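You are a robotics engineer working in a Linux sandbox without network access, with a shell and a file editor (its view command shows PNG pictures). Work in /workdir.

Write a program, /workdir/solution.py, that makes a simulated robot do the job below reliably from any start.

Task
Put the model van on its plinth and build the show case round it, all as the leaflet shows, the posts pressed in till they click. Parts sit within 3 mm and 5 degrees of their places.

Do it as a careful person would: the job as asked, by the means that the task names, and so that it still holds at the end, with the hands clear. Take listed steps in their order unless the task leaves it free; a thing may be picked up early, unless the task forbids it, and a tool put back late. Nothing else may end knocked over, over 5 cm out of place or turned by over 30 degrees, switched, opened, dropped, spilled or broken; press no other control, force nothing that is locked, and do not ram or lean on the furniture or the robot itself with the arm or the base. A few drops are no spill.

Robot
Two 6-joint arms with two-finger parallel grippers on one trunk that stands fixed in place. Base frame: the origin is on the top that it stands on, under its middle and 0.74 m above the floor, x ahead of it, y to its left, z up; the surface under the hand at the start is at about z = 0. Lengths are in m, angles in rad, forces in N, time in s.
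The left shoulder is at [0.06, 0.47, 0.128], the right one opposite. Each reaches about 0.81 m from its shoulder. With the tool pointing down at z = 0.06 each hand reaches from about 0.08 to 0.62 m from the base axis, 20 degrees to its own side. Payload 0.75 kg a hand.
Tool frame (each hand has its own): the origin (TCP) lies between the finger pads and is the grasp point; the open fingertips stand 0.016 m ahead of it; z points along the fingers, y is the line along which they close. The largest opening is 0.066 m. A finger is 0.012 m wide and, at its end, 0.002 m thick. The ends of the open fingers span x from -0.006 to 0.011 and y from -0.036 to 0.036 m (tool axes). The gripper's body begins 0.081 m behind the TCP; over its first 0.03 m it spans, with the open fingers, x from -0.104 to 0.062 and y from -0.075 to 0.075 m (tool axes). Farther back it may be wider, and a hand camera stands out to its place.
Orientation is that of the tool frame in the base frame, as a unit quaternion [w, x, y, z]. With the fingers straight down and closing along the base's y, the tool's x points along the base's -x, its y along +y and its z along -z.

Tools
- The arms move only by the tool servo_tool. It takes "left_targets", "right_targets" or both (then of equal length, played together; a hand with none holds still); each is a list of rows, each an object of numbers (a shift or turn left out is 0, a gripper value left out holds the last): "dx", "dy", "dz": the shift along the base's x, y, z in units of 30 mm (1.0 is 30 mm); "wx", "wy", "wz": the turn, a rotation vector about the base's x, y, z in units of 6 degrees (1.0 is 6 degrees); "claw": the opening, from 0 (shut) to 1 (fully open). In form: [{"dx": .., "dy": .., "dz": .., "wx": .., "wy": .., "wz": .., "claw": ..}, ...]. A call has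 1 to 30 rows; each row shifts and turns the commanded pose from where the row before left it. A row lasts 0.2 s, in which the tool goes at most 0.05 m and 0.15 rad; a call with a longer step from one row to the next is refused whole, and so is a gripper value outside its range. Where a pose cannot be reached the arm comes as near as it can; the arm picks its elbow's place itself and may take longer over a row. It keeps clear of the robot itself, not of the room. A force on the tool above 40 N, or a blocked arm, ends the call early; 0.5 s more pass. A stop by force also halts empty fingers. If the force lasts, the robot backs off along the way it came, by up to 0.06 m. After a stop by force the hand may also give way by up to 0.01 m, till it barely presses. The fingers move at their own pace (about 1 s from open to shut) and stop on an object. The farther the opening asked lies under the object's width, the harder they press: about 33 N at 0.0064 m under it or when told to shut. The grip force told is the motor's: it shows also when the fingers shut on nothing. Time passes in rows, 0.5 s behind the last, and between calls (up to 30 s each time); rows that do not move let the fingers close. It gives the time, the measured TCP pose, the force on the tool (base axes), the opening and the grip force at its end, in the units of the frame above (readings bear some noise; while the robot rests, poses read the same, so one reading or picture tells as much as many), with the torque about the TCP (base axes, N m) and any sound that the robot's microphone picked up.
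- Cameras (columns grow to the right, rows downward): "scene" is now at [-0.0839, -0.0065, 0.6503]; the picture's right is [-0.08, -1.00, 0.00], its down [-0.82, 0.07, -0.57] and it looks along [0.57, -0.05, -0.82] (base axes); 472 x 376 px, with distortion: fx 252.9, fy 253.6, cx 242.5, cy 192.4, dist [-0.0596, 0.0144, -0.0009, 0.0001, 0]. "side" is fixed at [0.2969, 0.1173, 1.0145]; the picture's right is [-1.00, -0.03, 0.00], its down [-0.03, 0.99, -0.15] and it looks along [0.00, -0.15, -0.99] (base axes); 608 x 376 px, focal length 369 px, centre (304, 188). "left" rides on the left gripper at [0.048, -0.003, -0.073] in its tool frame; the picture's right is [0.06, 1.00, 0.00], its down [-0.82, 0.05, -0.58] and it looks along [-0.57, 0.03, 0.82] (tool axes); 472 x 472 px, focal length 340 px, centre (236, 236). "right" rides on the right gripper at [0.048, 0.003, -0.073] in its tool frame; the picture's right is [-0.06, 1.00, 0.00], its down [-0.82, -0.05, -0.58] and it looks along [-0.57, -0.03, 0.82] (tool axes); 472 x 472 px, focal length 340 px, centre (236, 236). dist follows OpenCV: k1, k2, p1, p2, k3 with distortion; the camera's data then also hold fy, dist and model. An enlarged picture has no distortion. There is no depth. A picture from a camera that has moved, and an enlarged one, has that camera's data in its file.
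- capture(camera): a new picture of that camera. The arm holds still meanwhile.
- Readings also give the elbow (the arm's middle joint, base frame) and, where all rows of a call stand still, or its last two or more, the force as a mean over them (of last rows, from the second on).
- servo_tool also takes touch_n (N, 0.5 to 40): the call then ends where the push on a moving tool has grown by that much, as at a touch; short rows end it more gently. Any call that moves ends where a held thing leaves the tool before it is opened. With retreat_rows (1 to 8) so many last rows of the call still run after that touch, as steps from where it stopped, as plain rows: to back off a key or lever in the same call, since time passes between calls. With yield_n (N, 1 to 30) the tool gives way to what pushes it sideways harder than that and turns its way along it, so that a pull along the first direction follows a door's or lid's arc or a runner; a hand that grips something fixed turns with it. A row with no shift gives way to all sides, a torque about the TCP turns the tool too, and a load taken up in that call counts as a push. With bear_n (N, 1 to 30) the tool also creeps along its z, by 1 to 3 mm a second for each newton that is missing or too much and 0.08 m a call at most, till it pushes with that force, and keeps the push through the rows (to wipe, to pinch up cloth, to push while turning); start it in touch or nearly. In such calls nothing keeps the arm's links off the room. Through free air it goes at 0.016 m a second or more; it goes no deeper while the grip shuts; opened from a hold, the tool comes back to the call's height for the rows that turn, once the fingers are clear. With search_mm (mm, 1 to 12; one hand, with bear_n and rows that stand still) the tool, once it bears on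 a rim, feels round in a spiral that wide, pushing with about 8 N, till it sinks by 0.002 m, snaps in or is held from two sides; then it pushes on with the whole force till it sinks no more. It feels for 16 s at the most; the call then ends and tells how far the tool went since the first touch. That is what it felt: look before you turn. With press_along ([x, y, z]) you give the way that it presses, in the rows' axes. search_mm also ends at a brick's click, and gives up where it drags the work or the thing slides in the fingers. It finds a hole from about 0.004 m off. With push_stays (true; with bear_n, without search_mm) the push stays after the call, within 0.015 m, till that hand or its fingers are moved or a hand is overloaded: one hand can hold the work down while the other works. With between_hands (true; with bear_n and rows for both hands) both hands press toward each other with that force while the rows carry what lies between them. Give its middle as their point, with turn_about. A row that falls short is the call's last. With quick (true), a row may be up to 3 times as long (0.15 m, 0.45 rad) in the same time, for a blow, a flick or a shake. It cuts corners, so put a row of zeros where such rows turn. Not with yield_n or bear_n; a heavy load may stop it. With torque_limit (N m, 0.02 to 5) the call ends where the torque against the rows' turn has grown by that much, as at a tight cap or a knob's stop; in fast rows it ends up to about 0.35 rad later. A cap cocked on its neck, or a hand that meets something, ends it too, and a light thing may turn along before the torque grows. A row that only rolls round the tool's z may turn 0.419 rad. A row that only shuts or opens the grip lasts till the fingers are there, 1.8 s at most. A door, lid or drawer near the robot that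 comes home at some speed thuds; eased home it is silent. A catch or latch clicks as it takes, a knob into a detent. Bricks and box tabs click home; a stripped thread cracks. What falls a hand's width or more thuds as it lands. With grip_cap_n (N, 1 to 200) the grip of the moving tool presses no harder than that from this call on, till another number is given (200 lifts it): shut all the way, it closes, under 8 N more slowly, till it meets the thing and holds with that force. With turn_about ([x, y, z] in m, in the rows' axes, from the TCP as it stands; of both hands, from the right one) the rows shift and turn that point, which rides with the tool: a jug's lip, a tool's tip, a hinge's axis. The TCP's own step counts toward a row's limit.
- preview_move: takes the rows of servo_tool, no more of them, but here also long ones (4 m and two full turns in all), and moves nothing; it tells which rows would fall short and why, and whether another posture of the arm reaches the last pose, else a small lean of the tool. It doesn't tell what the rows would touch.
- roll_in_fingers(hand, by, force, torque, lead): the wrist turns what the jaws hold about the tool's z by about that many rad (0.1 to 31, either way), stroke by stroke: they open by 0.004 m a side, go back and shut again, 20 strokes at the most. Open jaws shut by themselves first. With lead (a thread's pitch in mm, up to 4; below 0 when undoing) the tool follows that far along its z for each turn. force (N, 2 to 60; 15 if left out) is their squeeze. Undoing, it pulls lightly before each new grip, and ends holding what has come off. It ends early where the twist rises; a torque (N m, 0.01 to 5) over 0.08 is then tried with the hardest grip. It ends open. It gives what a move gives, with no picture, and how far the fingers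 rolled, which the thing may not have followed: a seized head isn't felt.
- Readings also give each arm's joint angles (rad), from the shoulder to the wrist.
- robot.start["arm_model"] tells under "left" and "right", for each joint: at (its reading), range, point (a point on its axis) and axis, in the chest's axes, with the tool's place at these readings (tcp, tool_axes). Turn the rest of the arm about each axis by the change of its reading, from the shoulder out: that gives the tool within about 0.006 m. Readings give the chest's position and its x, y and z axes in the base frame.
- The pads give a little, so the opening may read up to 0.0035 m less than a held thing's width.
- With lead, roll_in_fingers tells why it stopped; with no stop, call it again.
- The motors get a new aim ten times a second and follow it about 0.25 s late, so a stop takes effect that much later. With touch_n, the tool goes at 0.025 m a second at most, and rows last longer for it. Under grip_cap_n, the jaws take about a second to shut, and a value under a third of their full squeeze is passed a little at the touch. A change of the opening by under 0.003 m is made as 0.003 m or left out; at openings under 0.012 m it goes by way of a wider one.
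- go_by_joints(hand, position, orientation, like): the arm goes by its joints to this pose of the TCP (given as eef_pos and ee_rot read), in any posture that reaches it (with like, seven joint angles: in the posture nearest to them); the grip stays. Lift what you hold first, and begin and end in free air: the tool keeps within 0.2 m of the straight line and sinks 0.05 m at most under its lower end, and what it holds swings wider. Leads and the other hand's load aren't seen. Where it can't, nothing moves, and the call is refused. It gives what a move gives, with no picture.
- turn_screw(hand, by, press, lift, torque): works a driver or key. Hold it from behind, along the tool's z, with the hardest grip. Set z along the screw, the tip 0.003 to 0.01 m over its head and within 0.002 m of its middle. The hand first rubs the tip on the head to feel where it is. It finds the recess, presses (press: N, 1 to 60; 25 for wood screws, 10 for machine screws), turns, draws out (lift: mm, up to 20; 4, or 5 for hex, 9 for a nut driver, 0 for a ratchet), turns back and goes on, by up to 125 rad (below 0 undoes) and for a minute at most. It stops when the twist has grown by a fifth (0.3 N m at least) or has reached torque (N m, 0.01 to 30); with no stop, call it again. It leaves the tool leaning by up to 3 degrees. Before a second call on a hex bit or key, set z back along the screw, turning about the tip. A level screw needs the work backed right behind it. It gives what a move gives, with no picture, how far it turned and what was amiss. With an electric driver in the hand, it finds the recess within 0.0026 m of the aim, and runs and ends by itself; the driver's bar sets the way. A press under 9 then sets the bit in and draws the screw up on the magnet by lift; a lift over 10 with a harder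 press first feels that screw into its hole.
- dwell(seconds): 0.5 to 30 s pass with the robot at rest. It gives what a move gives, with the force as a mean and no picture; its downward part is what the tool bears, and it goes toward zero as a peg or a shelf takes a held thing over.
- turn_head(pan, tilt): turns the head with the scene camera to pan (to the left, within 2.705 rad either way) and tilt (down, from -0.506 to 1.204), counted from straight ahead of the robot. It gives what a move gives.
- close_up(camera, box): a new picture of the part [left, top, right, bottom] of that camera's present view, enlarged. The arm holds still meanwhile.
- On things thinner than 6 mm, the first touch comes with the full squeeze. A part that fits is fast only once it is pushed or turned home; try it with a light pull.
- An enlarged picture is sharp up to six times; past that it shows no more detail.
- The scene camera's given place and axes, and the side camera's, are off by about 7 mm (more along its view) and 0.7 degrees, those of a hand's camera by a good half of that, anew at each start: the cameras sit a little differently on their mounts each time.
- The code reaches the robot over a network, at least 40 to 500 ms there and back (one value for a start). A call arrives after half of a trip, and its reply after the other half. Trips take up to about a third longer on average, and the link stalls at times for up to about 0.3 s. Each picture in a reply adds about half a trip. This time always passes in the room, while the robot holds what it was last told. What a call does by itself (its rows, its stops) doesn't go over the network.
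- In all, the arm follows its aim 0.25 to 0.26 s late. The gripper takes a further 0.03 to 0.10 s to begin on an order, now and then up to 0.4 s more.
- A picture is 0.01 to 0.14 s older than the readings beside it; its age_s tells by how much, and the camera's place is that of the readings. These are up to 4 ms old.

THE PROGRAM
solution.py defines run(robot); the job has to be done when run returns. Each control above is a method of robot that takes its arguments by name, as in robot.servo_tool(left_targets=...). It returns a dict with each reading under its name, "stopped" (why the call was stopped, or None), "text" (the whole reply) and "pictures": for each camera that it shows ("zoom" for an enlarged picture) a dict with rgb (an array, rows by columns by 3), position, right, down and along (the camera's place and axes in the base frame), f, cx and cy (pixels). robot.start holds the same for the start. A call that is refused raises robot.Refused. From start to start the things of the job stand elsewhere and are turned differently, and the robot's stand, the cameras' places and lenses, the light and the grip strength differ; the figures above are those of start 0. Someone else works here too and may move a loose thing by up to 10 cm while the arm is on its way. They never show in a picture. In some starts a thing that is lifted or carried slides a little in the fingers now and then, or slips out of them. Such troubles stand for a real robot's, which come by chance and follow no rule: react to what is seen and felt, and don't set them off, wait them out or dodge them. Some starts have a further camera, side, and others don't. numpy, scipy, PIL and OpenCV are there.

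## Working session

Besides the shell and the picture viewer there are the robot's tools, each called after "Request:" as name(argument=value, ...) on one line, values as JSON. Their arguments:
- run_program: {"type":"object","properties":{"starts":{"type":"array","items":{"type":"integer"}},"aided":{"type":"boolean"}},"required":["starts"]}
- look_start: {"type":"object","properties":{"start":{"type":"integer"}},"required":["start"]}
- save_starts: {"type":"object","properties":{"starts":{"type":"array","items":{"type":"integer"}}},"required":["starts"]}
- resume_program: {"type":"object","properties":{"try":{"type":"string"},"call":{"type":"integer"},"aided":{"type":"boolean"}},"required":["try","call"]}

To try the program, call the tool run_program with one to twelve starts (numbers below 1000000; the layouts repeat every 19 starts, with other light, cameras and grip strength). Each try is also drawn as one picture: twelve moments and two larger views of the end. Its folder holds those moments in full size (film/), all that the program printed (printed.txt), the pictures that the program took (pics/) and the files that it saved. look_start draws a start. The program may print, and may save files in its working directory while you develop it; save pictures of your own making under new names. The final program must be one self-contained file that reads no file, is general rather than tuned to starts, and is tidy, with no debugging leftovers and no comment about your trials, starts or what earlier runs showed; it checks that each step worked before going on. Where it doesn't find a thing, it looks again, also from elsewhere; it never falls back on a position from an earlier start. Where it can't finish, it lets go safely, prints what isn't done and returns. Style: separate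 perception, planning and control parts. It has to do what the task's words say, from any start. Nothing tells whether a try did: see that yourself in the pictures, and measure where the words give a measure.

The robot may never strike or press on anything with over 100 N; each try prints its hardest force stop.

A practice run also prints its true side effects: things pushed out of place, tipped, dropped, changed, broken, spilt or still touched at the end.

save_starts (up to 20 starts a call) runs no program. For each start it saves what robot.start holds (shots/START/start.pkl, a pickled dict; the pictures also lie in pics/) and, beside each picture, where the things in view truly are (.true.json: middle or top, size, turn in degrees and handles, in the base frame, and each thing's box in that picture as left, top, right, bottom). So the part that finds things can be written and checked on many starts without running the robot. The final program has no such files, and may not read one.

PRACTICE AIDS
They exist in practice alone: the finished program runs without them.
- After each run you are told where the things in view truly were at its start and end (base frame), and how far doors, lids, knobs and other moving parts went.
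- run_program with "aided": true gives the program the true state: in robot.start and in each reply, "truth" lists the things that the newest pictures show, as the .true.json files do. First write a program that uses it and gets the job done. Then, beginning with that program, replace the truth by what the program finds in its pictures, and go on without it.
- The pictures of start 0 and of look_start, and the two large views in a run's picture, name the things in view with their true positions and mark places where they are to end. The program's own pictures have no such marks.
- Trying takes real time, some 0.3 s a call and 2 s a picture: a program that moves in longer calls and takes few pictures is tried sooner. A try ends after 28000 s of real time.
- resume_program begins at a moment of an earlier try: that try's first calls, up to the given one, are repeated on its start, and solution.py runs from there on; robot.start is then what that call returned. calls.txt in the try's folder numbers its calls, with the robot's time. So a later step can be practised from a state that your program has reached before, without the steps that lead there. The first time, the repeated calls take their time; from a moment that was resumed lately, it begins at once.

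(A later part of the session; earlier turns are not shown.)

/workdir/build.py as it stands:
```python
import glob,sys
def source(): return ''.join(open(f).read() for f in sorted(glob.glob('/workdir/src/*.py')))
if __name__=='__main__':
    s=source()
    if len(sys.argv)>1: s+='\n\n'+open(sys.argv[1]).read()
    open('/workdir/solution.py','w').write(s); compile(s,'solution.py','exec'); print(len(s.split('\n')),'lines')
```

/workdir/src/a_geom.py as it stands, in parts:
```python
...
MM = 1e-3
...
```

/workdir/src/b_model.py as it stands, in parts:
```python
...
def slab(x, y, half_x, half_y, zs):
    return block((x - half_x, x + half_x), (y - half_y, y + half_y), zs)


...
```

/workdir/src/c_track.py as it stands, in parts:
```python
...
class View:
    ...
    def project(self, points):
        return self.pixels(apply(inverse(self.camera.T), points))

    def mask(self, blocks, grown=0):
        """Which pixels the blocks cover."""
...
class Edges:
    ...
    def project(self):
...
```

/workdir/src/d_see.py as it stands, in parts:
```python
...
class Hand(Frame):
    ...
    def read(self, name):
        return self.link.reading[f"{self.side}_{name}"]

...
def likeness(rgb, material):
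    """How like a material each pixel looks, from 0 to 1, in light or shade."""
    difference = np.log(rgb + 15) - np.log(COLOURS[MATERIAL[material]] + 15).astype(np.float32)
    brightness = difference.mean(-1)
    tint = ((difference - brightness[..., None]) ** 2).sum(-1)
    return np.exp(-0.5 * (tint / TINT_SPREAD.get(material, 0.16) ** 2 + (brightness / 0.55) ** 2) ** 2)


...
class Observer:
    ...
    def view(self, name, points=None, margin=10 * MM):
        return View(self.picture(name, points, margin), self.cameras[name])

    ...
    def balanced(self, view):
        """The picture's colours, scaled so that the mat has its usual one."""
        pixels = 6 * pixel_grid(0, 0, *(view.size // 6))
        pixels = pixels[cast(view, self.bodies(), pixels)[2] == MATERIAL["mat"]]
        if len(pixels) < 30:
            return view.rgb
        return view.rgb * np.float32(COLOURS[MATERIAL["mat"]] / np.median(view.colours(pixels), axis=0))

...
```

```bash
cd /workdir && cat src/d_see.py
```

```text
# ======================================================================================
# Perception: finding things, and where the hands truly are
# ======================================================================================

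class Trouble(Exception):
    """A step didn't work out as it should."""


class Calibration:
    """Learns from looks how an arm's true hand lies off its readings (a Kalman filter).

    The state: the base's pose, the joints' offsets, their sag, the hand's offset, and the joints' play,
    which is forgotten as the arm moves on.
    """

    PLAY = 0.15 * DEG

    def __init__(self, kinematics):
        self.kinematics, self.base, self.last = kinematics, pose(), np.zeros(6)
        self.state = np.zeros((5, 6))
        self.covariance = np.diag(np.r_[spread(9 * MM, 0.8 * DEG), [2.5 * DEG] * 6, [1.5 * DEG] * 6,
                                        spread(3 * MM, 0.7 * DEG), [self.PLAY] * 6] ** 2)

    def weight_shares(self, q):
        """Roughly how much of the arm's weight each joint bears."""
        lever = self.kinematics.jacobian(q)[2]
        return lever / np.array([1, 0.6, 0.4, 0.4, 0.4, 1])

    def move_on(self, q):
        kept = np.exp(-np.abs(q - self.last) / 0.25 - np.abs(q - self.last).max() / 0.5)
        fading = np.r_[np.ones(24), kept]
        self.state[4] *= kept
        self.covariance *= np.outer(fading, fading)
        self.covariance[24:, 24:] += np.diag((1.02 - kept ** 2) * self.PLAY ** 2)
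        self.last = q

    def offsets(self, q):
        return self.state[1] + self.state[2] * self.weight_shares(q) + self.state[4]

    def origin(self):
        return nudged(self.base, self.state[0])

    def hand(self, q):
        return self.origin() @ self.kinematics.forward(q + self.offsets(q)) @ local_step(self.state[3])

    def joints(self, hand):
        """The readings at which the hand truly has this pose."""
        true = self.kinematics.solve(inverse(self.origin()) @ hand @ inverse(local_step(self.state[3])))
        return true - self.offsets(true - self.state[1])

    def slopes(self, q):
        origin, hand = self.origin(), self.hand(q)
        by_base = np.eye(6)
        by_base[:3, 3:] = -cross_matrix(hand[:3, 3] - origin[:3, 3])
        by_joints = np.kron(np.eye(2), origin[:3, :3]) @ self.kinematics.jacobian(q + self.offsets(q))
        return np.hstack([by_base, by_joints, by_joints * self.weight_shares(q),
                          np.kron(np.eye(2), hand[:3, :3]), by_joints])

    def doubt(self, q):
        slopes = self.slopes(q)
        return slopes @ self.covariance @ slopes.T + np.diag(spread(0.15 * MM, 0.05 * DEG) ** 2)

    def learn(self, q, hand, uncertainty):
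        """Takes in the outcome of a fit that began from doubt(q)."""
        before = self.doubt(q)
        gain = self.covariance @ self.slopes(q).T @ np.linalg.inv(before)
        for _ in range(2):
            self.state += (gain @ gap(hand, self.hand(q))).reshape(5, 6)
        self.covariance -= gain @ (before - uncertainty) @ gain.T


class Hand(Frame):
    """An arm as the model sees it: the hand's true pose, and all that rides on it."""

    def __init__(self, link, side):
        super().__init__(pose())
        self.link, self.side = link, side
        start = link.robot.start
        self.kinematics = Kinematics(start["arm_model"][side], np.array(start["chest position"]))
        self.calibration = Calibration(self.kinematics)
        self.camera = Frame(link.mounts[side], self)
        self.fingers = [Body("finger", FINGERS[k], pose(), self) for k in (-1, 1)]
        self.palm = Body("palm", PALM, pose(), self)
        self.links = [Body("arm", shape, pose()) for shape in (UPPER_ARM, FOREARM)]

    def read(self, name):
        return self.link.reading[f"{self.side}_{name}"]

    def read_pose(self):
        return self.link.tools[self.side]

    def joints(self):
        return self.kinematics.solve(self.read_pose())

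    def update(self):
        q = self.joints()
        self.T = self.calibration.hand(q)
        for body, T in zip(self.links, self.kinematics.chain(q + self.calibration.offsets(q))):
            body.T = self.calibration.origin() @ T
        for finger, k in zip(self.fingers, (-1, 1)):
            finger.local = pose((0, k * (self.read("opening") / 2 - 0.07 * MM), 0))
        return self

    def belief(self):
        self.calibration.move_on(self.joints())
        return Belief(self.update(), self.calibration.doubt(self.joints()))

    def bodies(self):
        return self.fingers + [self.palm] + self.links


def likeness(rgb, material):
    """How like a material each pixel looks, from 0 to 1, in light or shade."""
    difference = np.log(rgb + 15) - np.log(COLOURS[MATERIAL[material]] + 15).astype(np.float32)
    brightness = difference.mean(-1)
    tint = ((difference - brightness[..., None]) ** 2).sum(-1)
    return np.exp(-0.5 * (tint / TINT_SPREAD.get(material, 0.16) ** 2 + (brightness / 0.55) ** 2) ** 2)


TINT_SPREAD = {"teal": 0.4, "brass": 0.5, "walnut": 0.25, "mat": 0.2}


def pixel_grid(left, top, width, height):
    return np.stack(np.meshgrid(left + np.arange(width), top + np.arange(height)), -1).reshape(-1, 2).astype(float)


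def point_at_height(view, pixel, z):
    camera = view.camera.T
    ray = camera[:3, :3] @ view.rays(np.array([pixel], float))[0]
    return camera[:3, 3] + ray * (z - camera[2, 3]) / ray[2]


def best_overlay(view, bodies, votes):
    """Slides the picture of the bodies over the votes for each material: the best score and shift in pixels."""
    outline = view.project(np.vstack([body.corners() for body in bodies]))
    corner, size = np.floor(outline.min(0)).astype(int), np.ceil(np.ptp(outline, axis=0)).astype(int) + 1
    reach, step = int(size.max() / 3), max(1, int(size.max() / 90))
    labels = cast(view, bodies, corner + step * pixel_grid(0, 0, *(size // step)))[2].reshape(size[::-1] // step)
    span = (size + 2 * reach) // step
    window = (corner - reach + step * pixel_grid(0, 0, *span)).astype(np.float32).reshape(span[1], span[0], 2)
    scores = sum(cv2.matchTemplate(cv2.remap(vote, window[..., 0], window[..., 1], cv2.INTER_NEAREST),
                                   np.float32(labels == MATERIAL[material]), cv2.TM_CCORR)
                 for material, vote in votes.items())
    _, score, _, best = cv2.minMaxLoc(scores)
    return score * step ** 2, step * np.array(best) - reach


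def overlay_poses(view, body, riders, votes, seed, stances, floor):
    """Each stance of the body, put where its picture best overlays the votes near the seed pixel."""
    found = []
    for rot in stances:
        lowest = (body.shape.bulk @ rot[2]).min()
        middle = rot @ body.shape.middle
        pixel = np.array(seed, float)
        z = floor(point_at_height(view, pixel, MAT_TOP * MM + middle[2] - lowest)) + middle[2] - lowest
        body.T = pose(point_at_height(view, pixel, z) - middle, rot)
        score, shift = best_overlay(view, [body] + riders, votes)
        found.append((score, pose(point_at_height(view, pixel + shift, z) - middle, rot)))
    return found


def stances_of(kind):
    """The ways in which a part may rest."""
    lying = about_y(90 * DEG)
    rests = {POST.name: (lying,), LONG_PANE.name: (lying,), SHORT_PANE.name: (lying,)}.get(kind.name, (np.eye(3),))
    whole = 360 if kind.likeness == 1 else 180
    return [about_z(yaw * DEG) @ rest for rest in rests for yaw in range(0, whole, 12)]


class Observer:
    """Takes the pictures and keeps the bench and the hands true to them."""

    def __init__(self, link, bench, hands):
        self.link, self.bench, self.hands = link, bench, hands
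        self.cameras = {"scene": Frame(pose()), **{hand.side: hand.camera for hand in hands}}
        self.wide = {name: View(link.robot.start["pictures"][name], camera) for name, camera in self.cameras.items()}

    def bodies(self):
        return self.bench.bodies() + [body for hand in self.hands for body in hand.bodies()]

    def picture(self, name, points=None, margin=10 * MM):
        """The camera's whole view, or an enlarged one round some points."""
        wide = self.wide[name]
        low, size = np.zeros(2), wide.size
        if points is not None:
            seen = apply(inverse(wide.camera.T), points)
            pixels = wide.pixels(seen)
            extent = np.ptp(pixels, axis=0) + 2 * margin * wide.f / seen[:, 2].min()
            size = np.ceil(wide.size * np.clip((extent / wide.size).max(), 1 / 6, 1))
            low = np.round(np.clip((pixels.min(0) + pixels.max(0) - size) / 2, 0, wide.size - size))
        return self.link.picture(name, (*low, *(low + size)))

    def view(self, name, points=None, margin=10 * MM):
        return View(self.picture(name, points, margin), self.cameras[name])

    def find_fingers(self, hand):
        """Sets the hand's camera straight by the fingers that it sees."""
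        view = View(self.picture(hand.side), Frame(hand.camera.local))
        fingers = [Body(finger.name, finger.shape, finger.local) for finger in hand.update().fingers]
        fit = Fit([view], fingers, fingers, [Belief(view.camera, spread(3 * MM, 0.3 * DEG))]).search().refine()
        if fit.agreement()[0] > GOOD_FIT:
            hand.camera.local = view.camera.T
        return fit.agreement()[0] > GOOD_FIT

    def find_board(self):
        """Places the scene camera, and with it the robot, in the board's frame."""
        picture, camera = self.picture("scene"), self.cameras["scene"]
        stated = stated_camera(picture)
        view, board = View(picture, Frame(stated)), Body("board", BOARD, pose())
        votes = {name: 2 * likeness(view.rgb, name) - 1 for name in ("mat", "walnut")}
        seed = cv2.minMaxLoc(cv2.blur(votes["mat"], (int(view.f * 0.7), int(view.f * 0.2))))[3]
        for yaws in (range(-30, 31, 10), range(-30, 31, 2)):
            board.T = max(overlay_poses(view, board, [Body("plinth", PLINTH, pose(), board)], votes, seed,
                                        [about_z(yaw * DEG) for yaw in yaws], lambda point: 0.0),
                          key=lambda found: found[0])[1]
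            seed = view.project(board.middle())
        stand = Frame(pose())
        camera.parent, camera.local, view.camera = stand, inverse(board.T) @ stated, camera
        beliefs = [Belief(stand, spread(np.array([6, 6, 1]) * MM, np.array([0.1, 0.1, 1.5]) * DEG)),
                   Belief(camera, spread(7 * MM, 0.7 * DEG), stand)]
        bodies = self.bench.bodies()
        Fit([view], bodies, bodies, beliefs).search().refine()
        views = [self.view("scene", slab(0, y, 130, 120, (0, 60)) * MM) for y in (-240, 240)]
        views.append(self.view("scene", self.bench.plinth.corners()))
        fit = Fit(views, bodies, bodies, beliefs).refine((8, 5, 3, 2))
        camera.attach(None)
        for hand in self.hands:
            hand.calibration.base = camera.T @ inverse(stated)
            hand.update()
        return fit.agreement(self.bench.fixtures)[0] > GOOD_FIT

    def find_leaflet(self):
        """The leaflet stands behind the board; the hands have to keep clear of it."""
        leaflet = Body("leaflet", LEAFLET, pose())
        view = self.view("scene", slab(280, 0, 130, 380, (0, 270)) * MM)
        votes = {"paper": 2 * likeness(self.balanced(view), "paper") - 1}
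        seed = cv2.minMaxLoc(cv2.blur(votes["paper"], (int(view.f * 0.4),) * 2))[3]
        for _ in range(2):
            leaflet.T = overlay_poses(view, leaflet, [], votes, seed, [np.eye(3)], lambda point: 0.0)[0][1]
            seed = view.project(leaflet.middle())
        belief = Belief(leaflet, spread(np.array([12, 12, 0.3]) * MM, np.array([0.1, 0.5, 3]) * DEG))
        if Fit([view], self.bodies() + [leaflet], [leaflet], [belief]).search().refine().agreement()[0] > 0.4:
            self.bench.fixtures.append(leaflet)

    def balanced(self, view):
        """The picture's colours, scaled so that the mat has its usual one."""
        pixels = 6 * pixel_grid(0, 0, *(view.size // 6))
        pixels = pixels[cast(view, self.bodies(), pixels)[2] == MATERIAL["mat"]]
        if len(pixels) < 30:
            return view.rgb
        return view.rgb * np.float32(COLOURS[MATERIAL["mat"]] / np.median(view.colours(pixels), axis=0))

    def votes_for(self, part, view):
        """For each of the part's colours, which pixels have it without a known reason (1) and which don't (-1)."""
        reach = slab(10, 0, 270, 450, (0, 50)) * MM
        unexplained = view.mask([reach])
        known = [body for body in self.bodies() if body is not part and body not in self.bench.fixtures]
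        known += [self.bench.plinth] * (part.kind is LID)
        unexplained &= ~view.mask([block for body in known for block in body.bulk()], grown=2)
        rgb = self.balanced(view)
        return {name: np.float32(unexplained * (2 * likeness(rgb, name) - 1)) for name in part.kind.colours}

    def find(self, part, name="scene"):
        """Searches one camera's view of the bench for a part that may lie anywhere."""
        part.attach(None)
        if part not in self.bench.parts:
            self.bench.parts.append(part)
        part.T = raised(part.T, -1.0)
        view = self.view(name, slab(10, 0, 200, 420, (0,)) * MM if name == "scene" else None)
        votes = self.votes_for(part, view)
        signs, found = cv2.GaussianBlur(votes[part.kind.colours[0]].clip(0), (0, 0), view.f * 0.02), []
        for _ in range(4):
            seed = cv2.minMaxLoc(signs)[3]
            cv2.circle(signs, seed, int(view.f * 0.08), 0, -1)
            found += overlay_poses(view, part, [], votes, seed, stances_of(part.kind), self.bench.floor)
        found.sort(key=lambda guess: -guess[0])
        tried = []
        for score, guess in found[:12]:
            if score < 0.6 * found[0][0] or any(like_poses(part.kind, guess, T, 15 * MM, 20 * DEG) for T in tried):
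                continue
            tried.append(guess)
            part.T = guess
            closer = self.view(name, part.corners(), 20 * MM)
            for deviation in (spread(np.array([5, 5, 2]) * MM, np.array([4, 4, 7]) * DEG), spread(2 * MM, 3 * DEG)):
                fit = self.fit([closer], [part], [Belief(part, deviation)]).search().refine()
            share, count = fit.agreement()
            if share > GOOD_FIT and count > 40:
                return True
        self.bench.parts.remove(part)
        return False

    def fit(self, views, wanted, beliefs):
        return Fit(views, self.bodies(), wanted, beliefs)

    def look(self, hands, part=None, scene=False, slack=1.0):
        """Measures the hands, and a part with them. The first hand's camera takes in all it can.

        Returns whether the part was seen near where it was believed to be; slack widens what counts as near.
        """
        views = [self.view(hands[0].side)] if hands else []
        if part is not None:
            focus = np.vstack([part.corners(), part.corners() - (0, 0, 25 * MM)])
            views += [self.view(name, focus, 22 * MM) for name in [hand.side for hand in hands[1:]] + ["scene"] * scene]
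        for hand in self.hands:
            hand.update()
        landmarks = [body for body in self.bench.bodies() if body is not part and body.name != "leaflet"
                     and (body in self.bench.fixtures or body.installed or body.kind not in (VAN, LID))]
        beliefs = [hand.belief() for hand in hands]
        for view, belief in zip(views, list(beliefs)):
            share, count = self.fit([view], landmarks, [belief]).search().refine().agreement()
            if share < POOR_FIT and count > 20:
                belief.frame.update()
                views.remove(view)
        seen = False
        if part is not None:
            before = part.local
            wanted = part_belief(part, slack)
            share, count = self.fit(views, [part], [wanted]).search().refine().agreement()
            seen = share > POOR_FIT and count > 15
            if seen:
                beliefs.append(wanted)
            else:
                part.local = before
        if views and beliefs:
            fit = self.fit(views, landmarks + [part] * seen, beliefs).refine((3, 2))
            found = part.T if seen else None
            for hand in hands:
                hand.calibration.learn(hand.joints(), hand.T, fit.uncertainty(hand))
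                hand.update()
            if seen:
                part.T = found
        return seen


GOOD_FIT, POOR_FIT = 0.6, 0.45


def part_belief(part, slack):
    """How far a part may be off: in the fingers it slides and turns only in the pads' plane."""
    if part.parent is None:
        loose = part.kind in (VAN, LID)
        return Belief(part, slack * (spread(2.5 * MM, 2 * DEG) if loose else spread(0.8 * MM, 1 * DEG)))
    about_pads = np.eye(6)
    about_pads[:3, 3:] = -cross_matrix(part.local[:3, 3])
    root = about_pads * spread(np.array([1.5 * slack, 0.4, 1.5 * slack]) * MM, np.array([0.8, 2 * slack, 1.2]) * DEG)
    return Belief(part, root @ root.T, part.parent)


def twins(kind, T):
    """The poses in which a part of this kind looks the same as in T."""
    return [T @ flat_pose(0, 0, 0, 2 * np.pi * k / kind.likeness) for k in range(kind.likeness)]


def nearest_twin(kind, T, other):
    return max(twins(kind, T), key=lambda twin: np.trace(twin[:3, :3].T @ other[:3, :3]))


def like_poses(kind, first, second, distance, angle):
    step = gap(nearest_twin(kind, first, second), second)
    return norm(step[:3]) < distance and norm(step[3:]) < angle
```

```bash
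cd /workdir && cat src/e_plan.py src/f_arm.py
```

```text
# ======================================================================================
# Planning
# ======================================================================================

PAD = 2.5 * MM          # the pads' middle along the hand's x
STAND_OFF = 55 * MM     # the hand comes to a part, and leaves it, along this much of its z
LIFT, HOVER = 28 * MM, 16 * MM
TILTS = np.array([0, 12, -12, 22, -22, 30, -30, 38, -38, 46, -46]) * DEG
TABLE = slab(0, 0, 900, 900, (-50, 0))[None] * MM
OFF_THE_MAT = np.array([slab(100, side * 600, 300, 205, (0, 150)) for side in (-1, 1)]) * MM
ALL_WAYS = np.array([about_z(yaw * DEG) @ about_y(lean * DEG) @ UP
                     for lean in (30, 60, 90) for yaw in range(0, 360, 20)])


def clearance(moving, fixed):
    """A lower bound on the distance between two sets of eight-cornered blocks."""
    blocks = np.concatenate([moving, fixed])
    edges = np.concatenate([blocks[:, [1, 2, 4]] - blocks[:, :1], blocks[:, [6, 5, 3]] - blocks[:, 7:]])
    ways = np.cross(edges, np.roll(edges, 1, axis=1)).reshape(-1, 3)
    ways = np.vstack([ways / np.linalg.norm(ways, axis=1)[:, None], ALL_WAYS]).T
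    first, second = moving @ ways, fixed @ ways
    return np.maximum(first.min(1)[:, None] - second.max(1), second.min(1) - first.max(1)[:, None]).max(2).min()


def hand_bulk(T, opening):
    return apply(T, np.concatenate([FINGERS[k].bulk + (0, k * opening / 2, 0) for k in (-1, 1)] + [PALM.bulk]))


def posture_cost(q):
    """How awkward a posture is; infinite near a joint's end or with the arm stretched."""
    _, shoulder, elbow, twist, bend, roll = q
    if not (shoulder < 1.3 and 0.42 < elbow < 2.6 and abs(twist) < 1.7 and 0.4 < bend < 2.08 and abs(roll) < 2.9):
        return np.inf
    excess = np.array([(0.85 - elbow) / 0.3, (bend - 1.85) / 0.2, (0.8 - bend) / 0.3, (abs(roll) - 2.4) / 0.4])
    return (excess.clip(0) ** 2).sum() + 0.05 * roll ** 2


def grips_of(kind, upright):
    """Poses of the hand in a part's frame. A part that lies flat is taken by the very fingertips."""
    pull_back = pose((-PAD, 0, 0 if upright else -8 * MM))
    for k, tilt, offset in itertools.product(range(kind.turns), TILTS, kind.grip_offsets):
        rot = about_z(np.pi / 2 + 2 * np.pi * k / kind.turns) @ about_y(np.pi + tilt)
        yield (tilt / (30 * DEG)) ** 2 + (offset / 0.03) ** 2, pose((0, offset, kind.grip_height), rot) @ pull_back


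def backed(T, distance=STAND_OFF):
    return T @ pose((0, 0, -distance))


class Transfer(NamedTuple):
    cost: float
    hand: Hand
    part: Part
    grip: np.ndarray    # the hand's pose in the part's frame
    goal: np.ndarray    # the part's pose at the end


class Planner:
    def __init__(self, bench, hands):
        self.bench, self.hands = bench, hands

    def obstacles(self, without=None):
        return np.concatenate([TABLE] + [body.bulk() for body in self.bench.bodies() if body is not without])

    def transfer(self, part, start, goal, depth):
        """The best way to take a part from start to goal in one grip, or None."""
        options = []
        for hand, (cost, grip) in itertools.product(self.hands, grips_of(part.kind, lean_of(start) < 45 * DEG)):
            cost += self.stroke_cost(hand, start @ grip, LIFT)
            if cost < np.inf:
                options += [Transfer(cost + self.stroke_cost(hand, twin @ grip, depth + HOVER), hand, part, grip, twin)
                            for twin in twins(part.kind, goal)]
        best, obstacles = None, self.obstacles(part)
        for option in sorted(options, key=lambda option: option.cost):
            if option.cost >= (best.cost if best else np.inf):
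                break
            room = min(clearance(hand_bulk(backed(T @ option.grip, back), part.kind.opening), obstacles)
                       for T in (start, option.goal) for back in (0, STAND_OFF / 2, STAND_OFF))
            cost = option.cost + 3 * max(0, 1 - room / (10 * MM)) ** 2
            if room > 0.5 * MM and cost < (best.cost if best else np.inf):
                best = option._replace(cost=cost)
        return best

    @staticmethod
    def stroke_cost(hand, T, rise):
        return max(posture_cost(hand.calibration.joints(each)) for each in (raised(T, rise), T, backed(T)))

    def step(self, parts, goal):
        """The best transfer of one of the parts to the goal, or else to a place from where there is one."""
        options = [self.transfer(part, part.T, goal, part.kind.depth) for part in parts]
        best = min(filter(None, options), key=lambda option: option.cost, default=None)
        if best is None and parts[0].kind in (VAN, LID):
            return self.staging(parts[0], goal), False
        return best, True

    def staging(self, part, goal):
        """A transfer to a free place on the mat, from where the part can go to its goal."""
        others = self.obstacles(part)
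        others = others[others[..., 2].max(1) > (MAT_TOP + 1) * MM]
        mat, best = self.bench.board.bulk()[0], None
        places = sorted(itertools.product(range(-80, 121, 25), range(-250, 301, 25)), key=norm)
        for (x, y), yaw in itertools.product(places, range(0, 360 // part.kind.likeness, 30)):
            place = spot(x, y, MAT_TOP, yaw * DEG)
            footprint = part.corners(place)[:, :2]
            if (np.any(footprint < mat.min(0)[:2] - 15 * MM) or np.any(footprint > mat.max(0)[:2] + 15 * MM)
                    or clearance(part.bulk(place), others) < 10 * MM):
                continue
            first = self.transfer(part, part.T, place, 0)
            second = first and self.transfer(part, place, goal, part.kind.depth)
            if second and first.cost + second.cost < (best.cost if best else np.inf):
                best = first._replace(cost=first.cost + second.cost)
            if best and best.cost < 2 + norm((x, y)) / 25:
                break
        return best

    def vantage(self, hand):
        """Where an idle hand waits: at its own side, with the plinth in its camera's view."""
        side = 1 if hand.side == "left" else -1
        return pose((-10 * MM, side * 380 * MM, 250 * MM), about_z(-side * np.pi / 2) @ about_y(np.pi - 42 * DEG))

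    def route(self, hand, goal, opening, load=None):
        """Joint angles along a way to the goal, which rises over all that stands between."""
        calibration = hand.calibration
        obstacles = np.concatenate([self.obstacles(load), OFF_THE_MAT] + [
            body.bulk() for other in self.hands if other is not hand for body in other.bodies()])

        def room(q):
            T = calibration.hand(q)
            bulk = hand_bulk(T, opening)
            return clearance(bulk if load is None else np.concatenate([bulk, load.bulk(T @ load.local)]), obstacles)

        def lifted(q, level):
            T = calibration.hand(q)
            rise = max(0.0, level - T[2, 3])
            straight = calibration.joints(raised(T, rise))
            if posture_cost(straight) < posture_cost(q) + 1:
                return straight
            return q - np.eye(6)[1] * rise / norm((T[:3, 3] - apply(calibration.origin(), hand.kinematics.shoulder))[:2])

        start, end = hand.joints(), calibration.joints(goal)
        ends = [(calibration.hand(q)[:3, 3], room(q)) for q in (start, end)]
        best = (-np.inf, None)
        for level in (0.0, 0.13, 0.16, 0.19, 0.22, 0.26, 0.3):
            path = joint_path(hand.kinematics, [start, lifted(start, level), lifted(end, level), end], 12 * MM)
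            spare = min(room(q) - min([25 * MM] + [near - 3 * MM + 0.1 * norm(calibration.hand(q)[:3, 3] - point)
                                                   for point, near in ends]) for q in path)
            best = max(best, (spare, path), key=lambda option: option[0])
            if spare >= 0:
                break
        return best[1]


def effort(first, second):
    """The size of a move between two poses, with a turn counted as the way of a point 0.22 m out."""
    step = gap(first, second)
    return max(norm(step[:3]), 0.22 * norm(step[3:]))


def joint_path(kinematics, corners, spacing):
    path = [corners[0]]
    for start, end in zip(corners, corners[1:]):
        coarse = [kinematics.forward(q) for q in np.linspace(start, end, 9)]
        count = math.ceil(8 * max(map(effort, coarse, coarse[1:])) / spacing - 1e-6)
        path += list(np.linspace(start, end, count + 1)[1:])


# ======================================================================================
# Control
# ======================================================================================

ROW_UNITS, FULL_OPENING = spread(30 * MM, 6 * DEG), 66 * MM


class Link:
    """Makes the robot's calls, and keeps the newest readings and each tool's pose as read."""

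    def __init__(self, robot):
        self.robot, self.reading, self.tools = robot, {}, {}
        self.note(robot.start)
        self.mounts = {side: inverse(tool) @ stated_camera(robot.start["pictures"][side])
                       for side, tool in self.tools.items()}

    def note(self, reading):
        self.reading = reading
        for side in ("left", "right"):
            w, x, y, z = reading[f"{side}_ee_rot"]
            self.tools[side] = pose(reading[f"{side}_eef_pos"], Rotation.from_quat([x, y, z, w]).as_matrix())

    def call(self, name, **arguments):
        self.note(getattr(self.robot, name)(**arguments))
        return self.reading

    def picture(self, camera, box):
        picture = self.robot.close_up(camera=camera, box=[int(edge) for edge in box])["pictures"]["zoom"]
        if camera in self.mounts:
            self.tools[camera] = stated_camera(picture) @ inverse(self.mounts[camera])
        return picture


class Arm:
    """Moves one hand. The soft joints trail the aim, so fine moves are steered by the readings."""

    def __init__(self, link, hand):
        self.link, self.hand = link, hand
        self.aim = hand.read_pose()

    def send(self, aims, opening=None, **options):
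        """Plays one row for each aim (the tool's commanded pose in the base frame)."""
        rows = [dict(zip(("dx", "dy", "dz", "wx", "wy", "wz"), map(float, gap(aim, last) / ROW_UNITS)))
                for last, aim in zip([self.aim, *aims], aims)]
        if opening is not None:
            rows[0]["claw"] = float(np.clip(opening / FULL_OPENING, 0, 1))
        self.aim = aims[-1]
        for chunk in np.array_split(np.array(rows), math.ceil(len(rows) / 30)):
            reply = self.link.call("servo_tool", **{f"{self.hand.side}_targets": list(chunk)}, **options)
            if reply["stopped"]:
                self.aim = self.hand.read_pose()
                break
        self.hand.update()
        return reply

    def follow(self, path, opening=None):
        """Runs along joint angles, with a gentle start and end."""
        forward = self.hand.kinematics.forward
        poses = [forward(q) for q in path]
        way = np.r_[0, np.cumsum(list(map(effort, poses, poses[1:])))]
        share = np.linspace(0, 1, math.ceil(way[-1] / (22 * MM)) + 3)[1:]
        marks = way[-1] * (share - 0.35 * np.sin(2 * np.pi * share) / (2 * np.pi))
        lead = gap(self.aim, poses[0])
        aims = [nudged(forward([np.interp(mark, way, column) for column in path.T]), lead * max(0, 1 - mark / 0.1))
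                for mark in marks]
        return self.send(aims, opening)

    def correction(self, goal):
        """The change of aim that would bring the true hand to the goal."""
        return gap(self.hand.kinematics.forward(self.hand.calibration.joints(goal)), self.hand.read_pose())

    def shift(self, step, pace=10 * MM, **options):
        """Moves the aim along a straight line."""
        count = max(1, math.ceil(max(norm(step[:3]), 0.22 * norm(step[3:])) / pace))
        return self.send([nudged(self.aim, step * k / count) for k in range(1, count + 1)], **options)

    def reach(self, goal, sideways=1.0 * MM, upward=2.0 * MM, tries=5):
        """Goes straight to the goal, and corrects until it is within the given distances."""
        for k in range(tries):
            miss = gap(goal, self.hand.T)
            if norm(miss[:2]) < sideways and abs(miss[2]) < upward and norm(miss[3:]) < 1 * DEG:
                return True
            step = self.correction(goal)
            if k and abs(miss[2]) < upward:
                step[2] = 0
            if self.shift(step)["stopped"]:
                break
        return False

    def set_fingers(self, opening):
        return self.send([self.aim] * 3, opening)
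```

```bash
cd /workdir && cat dbg.py x1.py replay.py mont.py; ls runs runs/012_start0; cat runs/012_start0/o.txt | head -60
```

```text
# development hooks (never part of the final file)
import time,pickle,os
np.set_printoptions(suppress=True,precision=2,linewidth=220)
LOG=open('o.txt','w',buffering=1) if os.getcwd()!='/workdir' else None
def log(*a): print(*a,file=LOG)
def mmdeg(g): return g/spread(MM,DEG)
def draw(e,sc=1):
    im=(255*(e.view.rgb[:,:,::-1].clip(0,255)/255)**0.7).astype(np.uint8); im=cv2.resize(im,None,fx=sc,fy=sc,interpolation=cv2.INTER_CUBIC)
    for p,m,q in zip(e.pixel,e.misses(),e.quality):
        c=(0,255,0) if abs(m)<0.6 else (0,255,255) if abs(m)<1.3 else (0,0,255)
        if q<0.1: c=(255,0,255)
        cv2.circle(im,tuple(np.round(((p+0.5)*sc-0.5)*16).astype(int)),8*sc,c,-1,shift=4)
    return im
def sheet(edges,sc=1):
    ims=[draw(e,sc) for e in edges]; return np.hstack([np.pad(i,((0,472*sc-i.shape[0]),(0,0),(0,0))) for i in ims])
FITS=[]
_refine=Fit.refine
def refine(self,*a,**k):
    r=_refine(self,*a,**k); FITS.append(self); del FITS[:-12]; return r
Fit.refine=refine
NLOOK=[0]
def snap(tag):
    NLOOK[0]+=1
    if FITS and FITS[-1].edges: cv2.imwrite(f'L{NLOOK[0]:03d}_{tag}.jpg',sheet(FITS[-1].edges),[cv2.IMWRITE_JPEG_QUALITY,92])
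    return NLOOK[0]
def ags(): return ' '.join('%.2f/%d'%f.agreement() for f in FITS if f.edges)
def wrap(name):
    old=getattr(Observer,name)
    def new(self,*a,**k):
        FITS.clear(); t=time.process_time(); r=old(self,*a,**k)
        x=a[0].T if name=='find' else self.bench.fixtures[-1].T if name=='find_leaflet' else a[0].camera.local if name=='find_fingers' else self.hands[0].calibration.base
        log(f'#{snap(name)}',name,getattr(a[0],'name','') if a else '',r,ags(),mmdeg(gap(x,pose())),'%.1fs'%(time.process_time()-t)); return r
    setattr(Observer,name,new)
for n in('find','find_leaflet','find_board','find_fingers'): wrap(n)
_look=Observer.look
def look(self,hands,part=None,*a,**k):
    FITS.clear(); t=time.process_time(); H=[h.update().T for h in hands]; P=part.local if part else None
    r=_look(self,hands,part,*a,**k)
    s=f"#{snap((part.name if part else 'hand').replace(' ',''))} look t={self.link.reading['t']:.0f} {r} [{ags()}] "+' '.join(h.side[0]+str(mmdeg(gap(h.T,T)).round(1)) for h,T in zip(hands,H))
    if part: s+=f" part{mmdeg(gap(part.local,P)).round(1)}"+(f" sd{mmdeg(np.sqrt(np.diag(FITS[-1].uncertainty(part))))}" if r else '')
    log(s,'%.1fs'%(time.process_time()-t)); return r
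Observer.look=look
_call=Link.call
def call(self,name,**a):
    r=_call(self,name,**a)
    extra=[l for l in r['text'].split('\n') if l and not l.startswith(('t:','left_','right_','chest','head','left joints','right joints'))] if name not in('close_up','capture') else []
    if extra or r['stopped']: log('   !!',name,'t=%.0f'%r['t'],r['stopped'],[e[:200] for e in extra])
    return r
Link.call=call
class Recorder:
    def __init__(s,robot):
        s.robot=robot; s.start=robot.start; s.Refused=robot.Refused; s.f=open('rec.pkl','wb'); pickle.dump(robot.start,s.f)
    def __getattr__(s,name):
        def f(**a):
            r=getattr(s.robot,name)(**a); pickle.dump((name,a,r),s.f); s.f.flush(); return r
        return f
def recorded(robot): return robot if getattr(type(robot),'replaying',False) else Recorder(robot)
exec(open('/workdir/dbg.py').read())
def run(robot):
    robot=recorded(robot); link=Link(robot); bench=Bench(); hands=[Hand(link,s) for s in('left','right')]; arms=[Arm(link,h) for h in hands]
    ob=Observer(link,bench,hands); pl=Planner(bench,hands); L=[]
    for h,a in zip(hands,arms):
        goal=shifted(pl.vantage(h),(0.34,0,0)); a.follow(joint_path(h.kinematics,[h.joints(),h.kinematics.solve(raised(h.read_pose(),0.03)),h.kinematics.solve(goal)],0.012))
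        ob.find_fingers(h)
    link.call('turn_head',pan=0,tilt=0.9)
    ob.find_board(); ob.find_leaflet()
    van,lid=Part(VAN,pose()),Part(LID,pose())
    ob.find(van); ob.find(lid)
    for h in hands: ob.look([h])
    W=inverse(hands[0].calibration.base)
    for kind,goal in STEPS:
        parts=[p for p in bench.parts if p.kind is kind and not p.installed]; t=time.process_time()
        tr,final=pl.step(parts,goal)
        if tr is None: log(kind.name,'NO PLAN'); continue
        T=tr.goal@tr.grip
        log(kind.name,final,tr.hand.side,'cost %.1f'%tr.cost,'from',tr.part.T[:2,3]*1e3,'to',tr.goal[:2,3]*1e3,'toolz',T[:3,2],'x',T[:3,0],'q',tr.hand.calibration.joints(T),'%.1fs'%(time.process_time()-t))
        tr.part.T=goal; tr.part.installed=True
"""Runs solution.py offline against the recorded replies of a try (as long as it makes the same calls)."""
import pickle,sys,os
run_dir=os.path.abspath(sys.argv[1]); os.makedirs('/workdir/rp',exist_ok=True); os.system('rm -f /workdir/rp/*'); os.chdir('/workdir/rp')
def records():
    f=open(run_dir+'/rec.pkl','rb')
    while True:
        try: yield pickle.load(f)
        except EOFError: return
class End(BaseException): pass
class Robot:
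    replaying=True
    class Refused(Exception): pass
    def __init__(s): s.it=records(); s.start=next(s.it)
    def __getattr__(s,name):
        def f(**a):
            try: n,b,r=next(s.it)
            except StopIteration: raise End('record ends')
            if n!=name or a.get('camera')!=b.get('camera'): raise End(f'diverged: {name} {a.get("camera")} vs {n} {b.get("camera")}')
            return r
        return f
G={'__name__':'sol'}; exec(compile(open(sys.argv[2] if len(sys.argv)>2 else '/workdir/solution.py').read(),'/workdir/solution.py','exec'),G)
try: G['run'](Robot())
except End as e: print(e)
import sys,cv2,numpy as np
def mont(files,out,cols=3,scale=1.0,flip=False,gamma=1.0):
    ims=[cv2.imread(f) if isinstance(f,str) else f for f in files]
    if flip: ims=[i[::-1,::-1] for i in ims]
    h=max(i.shape[0] for i in ims); w=max(i.shape[1] for i in ims)
    o=[]
    for k,i in enumerate(ims):
        c=np.zeros((h,w,3),np.uint8); c[:i.shape[0],:i.shape[1]]=i
        if gamma!=1: c=(255*(c/255.)**gamma).astype(np.uint8)
        c=cv2.resize(c,None,fx=scale,fy=scale,interpolation=cv2.INTER_AREA if scale<1 else cv2.INTER_CUBIC)
        if isinstance(files[k],str): cv2.putText(c,files[k].split('/')[-1][:-4],(2,12),0,0.45,(0,255,255),1)
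        o.append(c)
    cols=min(cols,len(o))
    while len(o)%cols: o.append(o[0]*0)
    cv2.imwrite(out,np.vstack([np.hstack(o[i:i+cols]) for i in range(0,len(o),cols)]))
if __name__=='__main__':
    import argparse
    a=argparse.ArgumentParser(); a.add_argument('f',nargs='+'); a.add_argument('-c',type=int,default=3); a.add_argument('-s',type=float,default=1); a.add_argument('-r',action='store_true'); a.add_argument('-g',type=float,default=1); a.add_argument('-o',default='pics/m.png')
    x=a.parse_args(); mont(x.f,x.o,x.c,x.s,x.r,x.g)
runs:
002_start1
003_start0
004_start0
005_start0
006_start0
007_start0
008_start0
009_start1
009_start2
009_start5
010_start1
011_start0
012_start0

runs/012_start0:
L001_find_fingers.jpg
L002_find_fingers.jpg
L003_find_board.jpg
L004_find_leaflet.jpg
L005_find.jpg
L006_find.jpg
L007_hand.jpg
L008_hand.jpg
calls.txt
film
film.png
o.txt
pics
printed.txt
rec.pkl
solution.py
#1 find_fingers  True 0.95/91 [ 47.13  -1.54 -72.89 -28.   -26.62  83.39] 0.1s
#2 find_fingers  True 0.88/90 [ 47.41   3.64 -73.48 -26.81 -28.45  90.32] 0.0s
#3 find_board  True 0.97/236 0.98/1814 [-341.48   18.23    0.95   -0.52    0.07    0.19] 0.7s
#4 find_leaflet  None 0.00/97 [0. 0. 0. 0. 0. 0.] 0.1s
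#5 find van True 0.75/198 0.76/197 [ 129.91  -59.53    9.49   -0.08    0.27 -142.08] 0.7s
#6 find lid True 0.91/386 0.87/385 [-120.15  206.21    7.57    0.43    0.08   85.03] 0.5s
#7 look t=13 False [0.96/351 0.96/351] l[ 0.7 -2.2 -5.   3.6  3.4 -1.9] 0.3s
#8 look t=13 False [0.97/324 0.97/323] r[ 7.2 -2.8  6.5  5.2 -3.7 -1.8] 0.3s
van False right cost 5.7 from [129.91 -59.53] to [  95. -100.] toolz [ 0.1   0.18 -0.98] x [-0.49 -0.85 -0.21] q [ 0.76  0.76  1.22 -0.    1.01 -0.32] 0.9s
post True left cost 2.1 from [ 90. 311.] to [ 45. -80.] toolz [-0.   -0.62 -0.79] x [-0.   -0.79  0.62] q [-0.92  0.96  0.8  -0.55  0.84 -2.26] 0.3s
post True left cost 0.8 from [ 90. 211.] to [-45. -80.] toolz [-0.   -0.37 -0.93] x [ 0.    0.93 -0.37] q [-1.11  0.92  0.78 -0.23  1.05  0.51] 0.2s
post True left cost 0.1 from [ 90. 261.] to [45. 80.] toolz [-0. -0. -1.] x [ 0.  1. -0.] q [-0.88  0.8   0.95 -0.05  1.34  0.68] 0.1s
post True left cost 0.0 from [ 90. 161.] to [-45.  80.] toolz [-0. -0. -1.] x [ 0.  1. -0.] q [-1.04  0.63  1.25 -0.05  1.22  0.53] 0.1s
long pane True right cost 0.8 from [  30. -236.] to [45.  0.] toolz [ 0.    0.37 -0.93] x [-0.   -0.93 -0.37] q [ 0.89  0.78  1.05  0.2   1.07 -0.79] 0.1s
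short pane True right cost 3.4 from [ -58. -300.] to [ 0. 80.] toolz [ 0.62 -0.   -0.79] x [ 0.79 -0.    0.62] q [ 1.31  1.03  0.71 -0.75  1.3  -1.67] 0.2s
short pane True right cost 0.1 from [ -58. -178.] to [  0. -80.] toolz [ 0. -0. -1.] x [-1.  0. -0.] q [ 0.94  0.65  1.23 -0.07  1.3   0.94] 0.1s
long pane True right cost 0.3 from [ 115. -236.] to [-45.   0.] toolz [ 0.  0. -1.] x [-0. -1. -0.] q [ 1.11  0.82  0.95 -0.08  1.42 -0.45] 0.0s
lid True left cost 0.3 from [-120.15  206.21] to [0. 0.] toolz [ 0.05 -0.2  -0.98] x [-0.25  0.94 -0.21] q [-1.02  0.79  0.87 -0.11  1.23  0.3 ] 0.3s
```

View /workdir/start0/pics/000_scene.png

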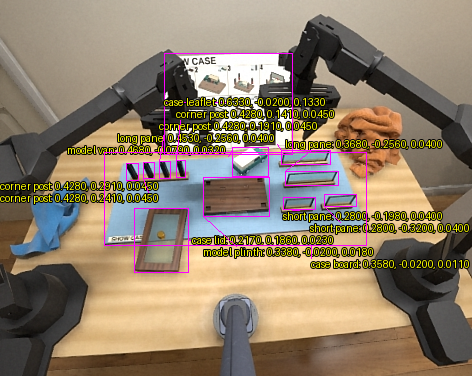

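View /workdir/runs/012_start0/L004_find_leaflet.jpg

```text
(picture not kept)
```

```bash
cd /workdir && python - <<'E'
import json,glob
for s in range(19):
    d={}
    for f in glob.glob(f'shots/{s}/pics/*.true.json'):
        t=json.load(open(f))
        for o in (t if isinstance(t,list) else t.get('things',t)):
            d.setdefault(o['name'],o)
    l=d.get('case leaflet'); p=d.get('model plinth')
    if s==0: print(l,list(d))
    if l: print(s,[round((a-b)*1e3) for a,b in zip(l.get('middle',l.get('pos',[0,0,0])),p.get('middle',p.get('pos',[0,0,0])))],l.get('size'),l.get('turn'), [k for k in d if k not in('case leaflet','model plinth','corner post','long pane','short pane','case lid','model van','case board')])
E
cat runs/012_start0/printed.txt | head -40
```

```text
{'name': 'case leaflet', 'centre': [0.633, -0.02, 0.133], 'size': [0.42, 0.193, 0.265], 'yaw': -90.0, 'tilt': 0, 'foot_top_z': [0.0, 0.265], 'box': [102, 74, 222, 276]} ['model van', 'long pane', 'short pane', 'case lid', 'corner post', 'model plinth', 'case board', 'case leaflet']
0 [0, 0, 0] [0.42, 0.193, 0.265] None []
1 [0, 0, 0] [0.42, 0.193, 0.265] None ['polishing cloth']
2 [0, 0, 0] [0.42, 0.193, 0.265] None ['orange t-shirt']
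3 [0, 0, 0] [0.42, 0.193, 0.265] None ['polishing cloth', 'orange t-shirt']
4 [0, 0, 0] [0.42, 0.193, 0.265] None ['polishing cloth']
5 [0, 0, 0] [0.42, 0.193, 0.265] None ['polishing cloth']
6 [0, 0, 0] [0.42, 0.193, 0.265] None ['orange t-shirt', 'polishing cloth']
7 [0, 0, 0] [0.42, 0.193, 0.265] None ['orange t-shirt']
8 [0, 0, 0] [0.42, 0.193, 0.265] None ['orange t-shirt', 'polishing cloth']
9 [0, 0, 0] [0.42, 0.193, 0.265] None ['polishing cloth']
10 [0, 0, 0] [0.42, 0.193, 0.265] None ['orange t-shirt', 'polishing cloth']
11 [0, 0, 0] [0.42, 0.193, 0.265] None ['polishing cloth']
12 [0, 0, 0] [0.42, 0.193, 0.265] None ['polishing cloth', 'orange t-shirt']
13 [0, 0, 0] [0.42, 0.193, 0.265] None ['polishing cloth']
14 [0, 0, 0] [0.42, 0.193, 0.265] None ['polishing cloth']
15 [0, 0, 0] [0.42, 0.193, 0.265] None ['polishing cloth']
16 [0, 0, 0] [0.42, 0.193, 0.265] None ['orange t-shirt', 'polishing cloth']
17 [0, 0, 0] [0.42, 0.193, 0.265] None ['orange t-shirt', 'polishing cloth']
18 [0, 0, 0] [0.42, 0.193, 0.265] None ['polishing cloth', 'orange t-shirt']
```

```bash
cd /workdir && python mont.py runs/012_start0/L007_hand.jpg runs/012_start0/L008_hand.jpg runs/012_start0/L003_find_board.jpg -c 3 -s 1 && python -c "
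import cv2
a=cv2.imread('/workdir/runs/012_start0/L007_hand.jpg');b=cv2.imread('/workdir/runs/012_start0/L008_hand.jpg');import numpy as np
cv2.imwrite('/workdir/pics/m.png',np.hstack([a,b]))"
```

```text
(no output)
```

View /workdir/pics/m.png

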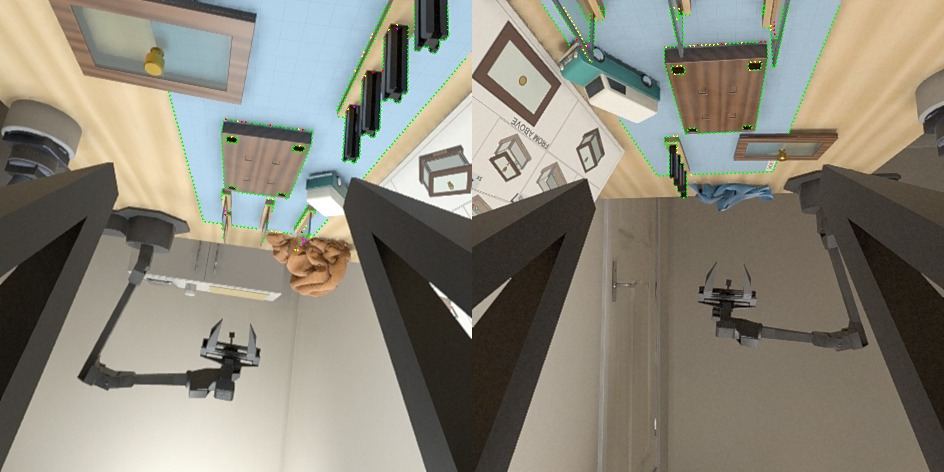

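```bash
cd /workdir && python - <<'E'
import json,glob
for s in range(19):
    d={}
    for f in glob.glob(f'shots/{s}/pics/*.true.json'):
        t=json.load(open(f))
        for o in (t if isinstance(t,list) else t.get('things',t)):
            d.setdefault(o['name'],o)
    p=d.get('model plinth')
    print(s,*[(k.split()[-1],[round((a-b)*1e3) for a,b in zip(d[k]['centre'][:2],p['centre'])],round(d[k]['yaw']),d[k]['tilt']) for k in('case leaflet','model van','case lid') if k in d], *[(k.split()[-1],[round((a-b)*1e3) for a,b in zip(d[k]['centre'][:2],p['centre'])],[round(x*1e3) for x in d[k]['size']]) for k in('orange t-shirt','polishing cloth') if k in d])
E
cat runs/012_start0/calls.txt | head -30; cat runs/012_start0/printed.txt | head
```

```text
0 ('leaflet', [295, 0], -90, 0) ('van', [130, -59], 128, 0) ('lid', [-121, 206], -5, 0)
1 5.3 s servo_tool
2 5.5 s close_up
3 11.0 s servo_tool
4 11.2 s close_up
5 12.7 s turn_head
6 12.9 s close_up
7 13.6 s close_up
8 13.9 s close_up
9 14.3 s close_up
10 14.9 s close_up
11 15.3 s close_up
12 16.1 s close_up
13 16.7 s close_up
14 17.3 s close_up
15 17.8 s close_up
16 18.5 s close_upTraceback (most recent call last):
  File "<stdin>", line 9, in <module>
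KeyError: 'size'
```

```bash
cd /workdir && python - <<'E'
import json,glob
for s in range(19):
    d={}
    for f in glob.glob(f'shots/{s}/pics/*.true.json'):
        t=json.load(open(f))
        for o in (t if isinstance(t,list) else t.get('things',t)):
            d.setdefault(o['name'],o)
    p=d.get('model plinth')
    print(s,*[(k.split()[-1],[round((a-b)*1e3) for a,b in zip(d[k]['centre'][:2],p['centre'])],round(d[k]['yaw']),d[k]['tilt']) for k in('case leaflet','model van','case lid') if k in d])
    if s==3: print(d['orange t-shirt'],d['polishing cloth'])
E
```

```text
0 ('leaflet', [295, 0], -90, 0) ('van', [130, -59], 128, 0) ('lid', [-121, 206], -5, 0)
1 ('leaflet', [281, 7], -89, 0) ('van', [128, 19], -96, 0) ('lid', [-113, 291], 48, 0)
2 ('leaflet', [296, -20], -90, 0) ('van', [112, -39], -89, 0) ('lid', [-28, 295], 59, 0)
3 ('leaflet', [282, -20], -91, 0) ('van', [126, -63], -92, 0) ('lid', [-106, 214], -64, 0)
{'name': 'orange t-shirt', 'centre': [0.531, -0.501, 0.044], 'corners': [[0.383, -0.437, 0.007], [0.43, -0.586, 0.002], [0.607, -0.565, 0.061], [0.602, -0.412, 0.003]], 'top_z': 0.144, 'own_corners': [[0.523, -0.408, 0.003], [0.549, -0.512, 0.002], [0.402, -0.421, 0.012], [0.59, -0.433, 0.001]], 'lies_open': 0.12, 'neck': [0.499, -0.612, 0.005], 'box': [213, 0, 298, 30]} {'name': 'polishing cloth', 'centre': [0.315, 0.507, 0.019], 'corners': [[0.21, 0.471, 0.011], [0.429, 0.443, 0.004], [0.46, 0.467, 0.001], [0.221, 0.608, 0.018]], 'top_z': 0.061, 'own_corners': [[0.46, 0.467, 0.001], [0.338, 0.456, 0.001], [0.221, 0.608, 0.018], [0.314, 0.47, 0.042]], 'lies_open': 0.23, 'box': [178, 338, 272, 376]}
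4 ('leaflet', [292, -5], -89, 0) ('van', [134, 44], -78, 0) ('lid', [-79, 237], -107, 0)
5 ('leaflet', [281, 10], -89, 0) ('van', [180, 309], 167, 7) ('lid', [-123, 214], 33, 0)
6 ('leaflet', [288, 2], -90, 0) ('van', [122, 0], -87, 0) ('lid', [-90, 269], 140, 0)
7 ('leaflet', [285, 3], -90, 0) ('van', [122, 0], -87, 0) ('lid', [-75, 324], -63, 0)
8 ('leaflet', [292, -81], -92, 0) ('van', [110, -40], 96, 0) ('lid', [-103, 247], -153, 0)
9 ('leaflet', [295, 0], -90, 0) ('van', [115, -49], 73, 0) ('lid', [-70, 197], 5, 0)
10 ('leaflet', [293, -34], -90, 0) ('van', [104, -54], -82, 0) ('lid', [-109, 268], 45, 0)
11 ('leaflet', [286, -110], -92, 0) ('van', [122, 0], -87, 0) ('lid', [-102, 212], -131, 0)
12 ('leaflet', [278, 17], -90, 0) ('van', [122, 0], -87, 0) ('lid', [-94, 247], 117, 0)
13 ('leaflet', [287, -11], -92, 0) ('van', [122, 0], -87, 0) ('lid', [-70, 276], -90, 0)
14 ('leaflet', [295, 0], -90, 0) ('van', [122, 0], -87, 0) ('lid', [-73, 253], 148, 0)
15 ('leaflet', [292, -5], -89, 0) ('van', [122, 0], -87, 0) ('lid', [-61, 215], -86, 0)
16 ('leaflet', [296, 9], -90, 0) ('van', [160, 17], -92, 11) ('lid', [-32, 272], 100, 0)
17 ('leaflet', [293, 29], -91, 0) ('van', [124, -18], 63, 0) ('lid', [-78, 264], 38, 0)
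18 ('leaflet', [295, 0], -90, 0) ('van', [142, -34], -91, 0) ('lid', [-42, 272], -105, 0)
```

```bash
cd /workdir && python - <<'E'
import re
p='src/d_see.py'; s=open(p).read()
s=s.replace('''        votes = {"paper": 2 * likeness(self.balanced(view), "paper") - 1}
        seed = cv2.minMaxLoc(cv2.blur(votes["paper"], (int(view.f * 0.4),) * 2))[3]
''','''        table = view.mask([slab(260, 0, 100, 380, (0,)) * MM])
        votes = {"paper": np.float32(table * (2 * likeness(self.balanced(view), "paper") - 0.6))}
        seed = view.project(np.array([280, 0, 132]) * MM)
''')
s=s.replace('''        for _ in range(2):
            leaflet.T = overlay''','''        for _ in range(3):
            leaflet.T = overlay''')
open(p,'w').write(s)
E
python build.py x1.py && python replay.py runs/012_start0 && grep leaflet rp/o.txt
```

```text
1367 lines
#4 find_leaflet  None 0.75/124 [162.99  -0.56  -1.03   0.     0.04   0.13] 0.1s
```

```bash
cd /workdir && python mont.py rp/L004_find_leaflet.jpg -s 2
```

```text
(no output)
```

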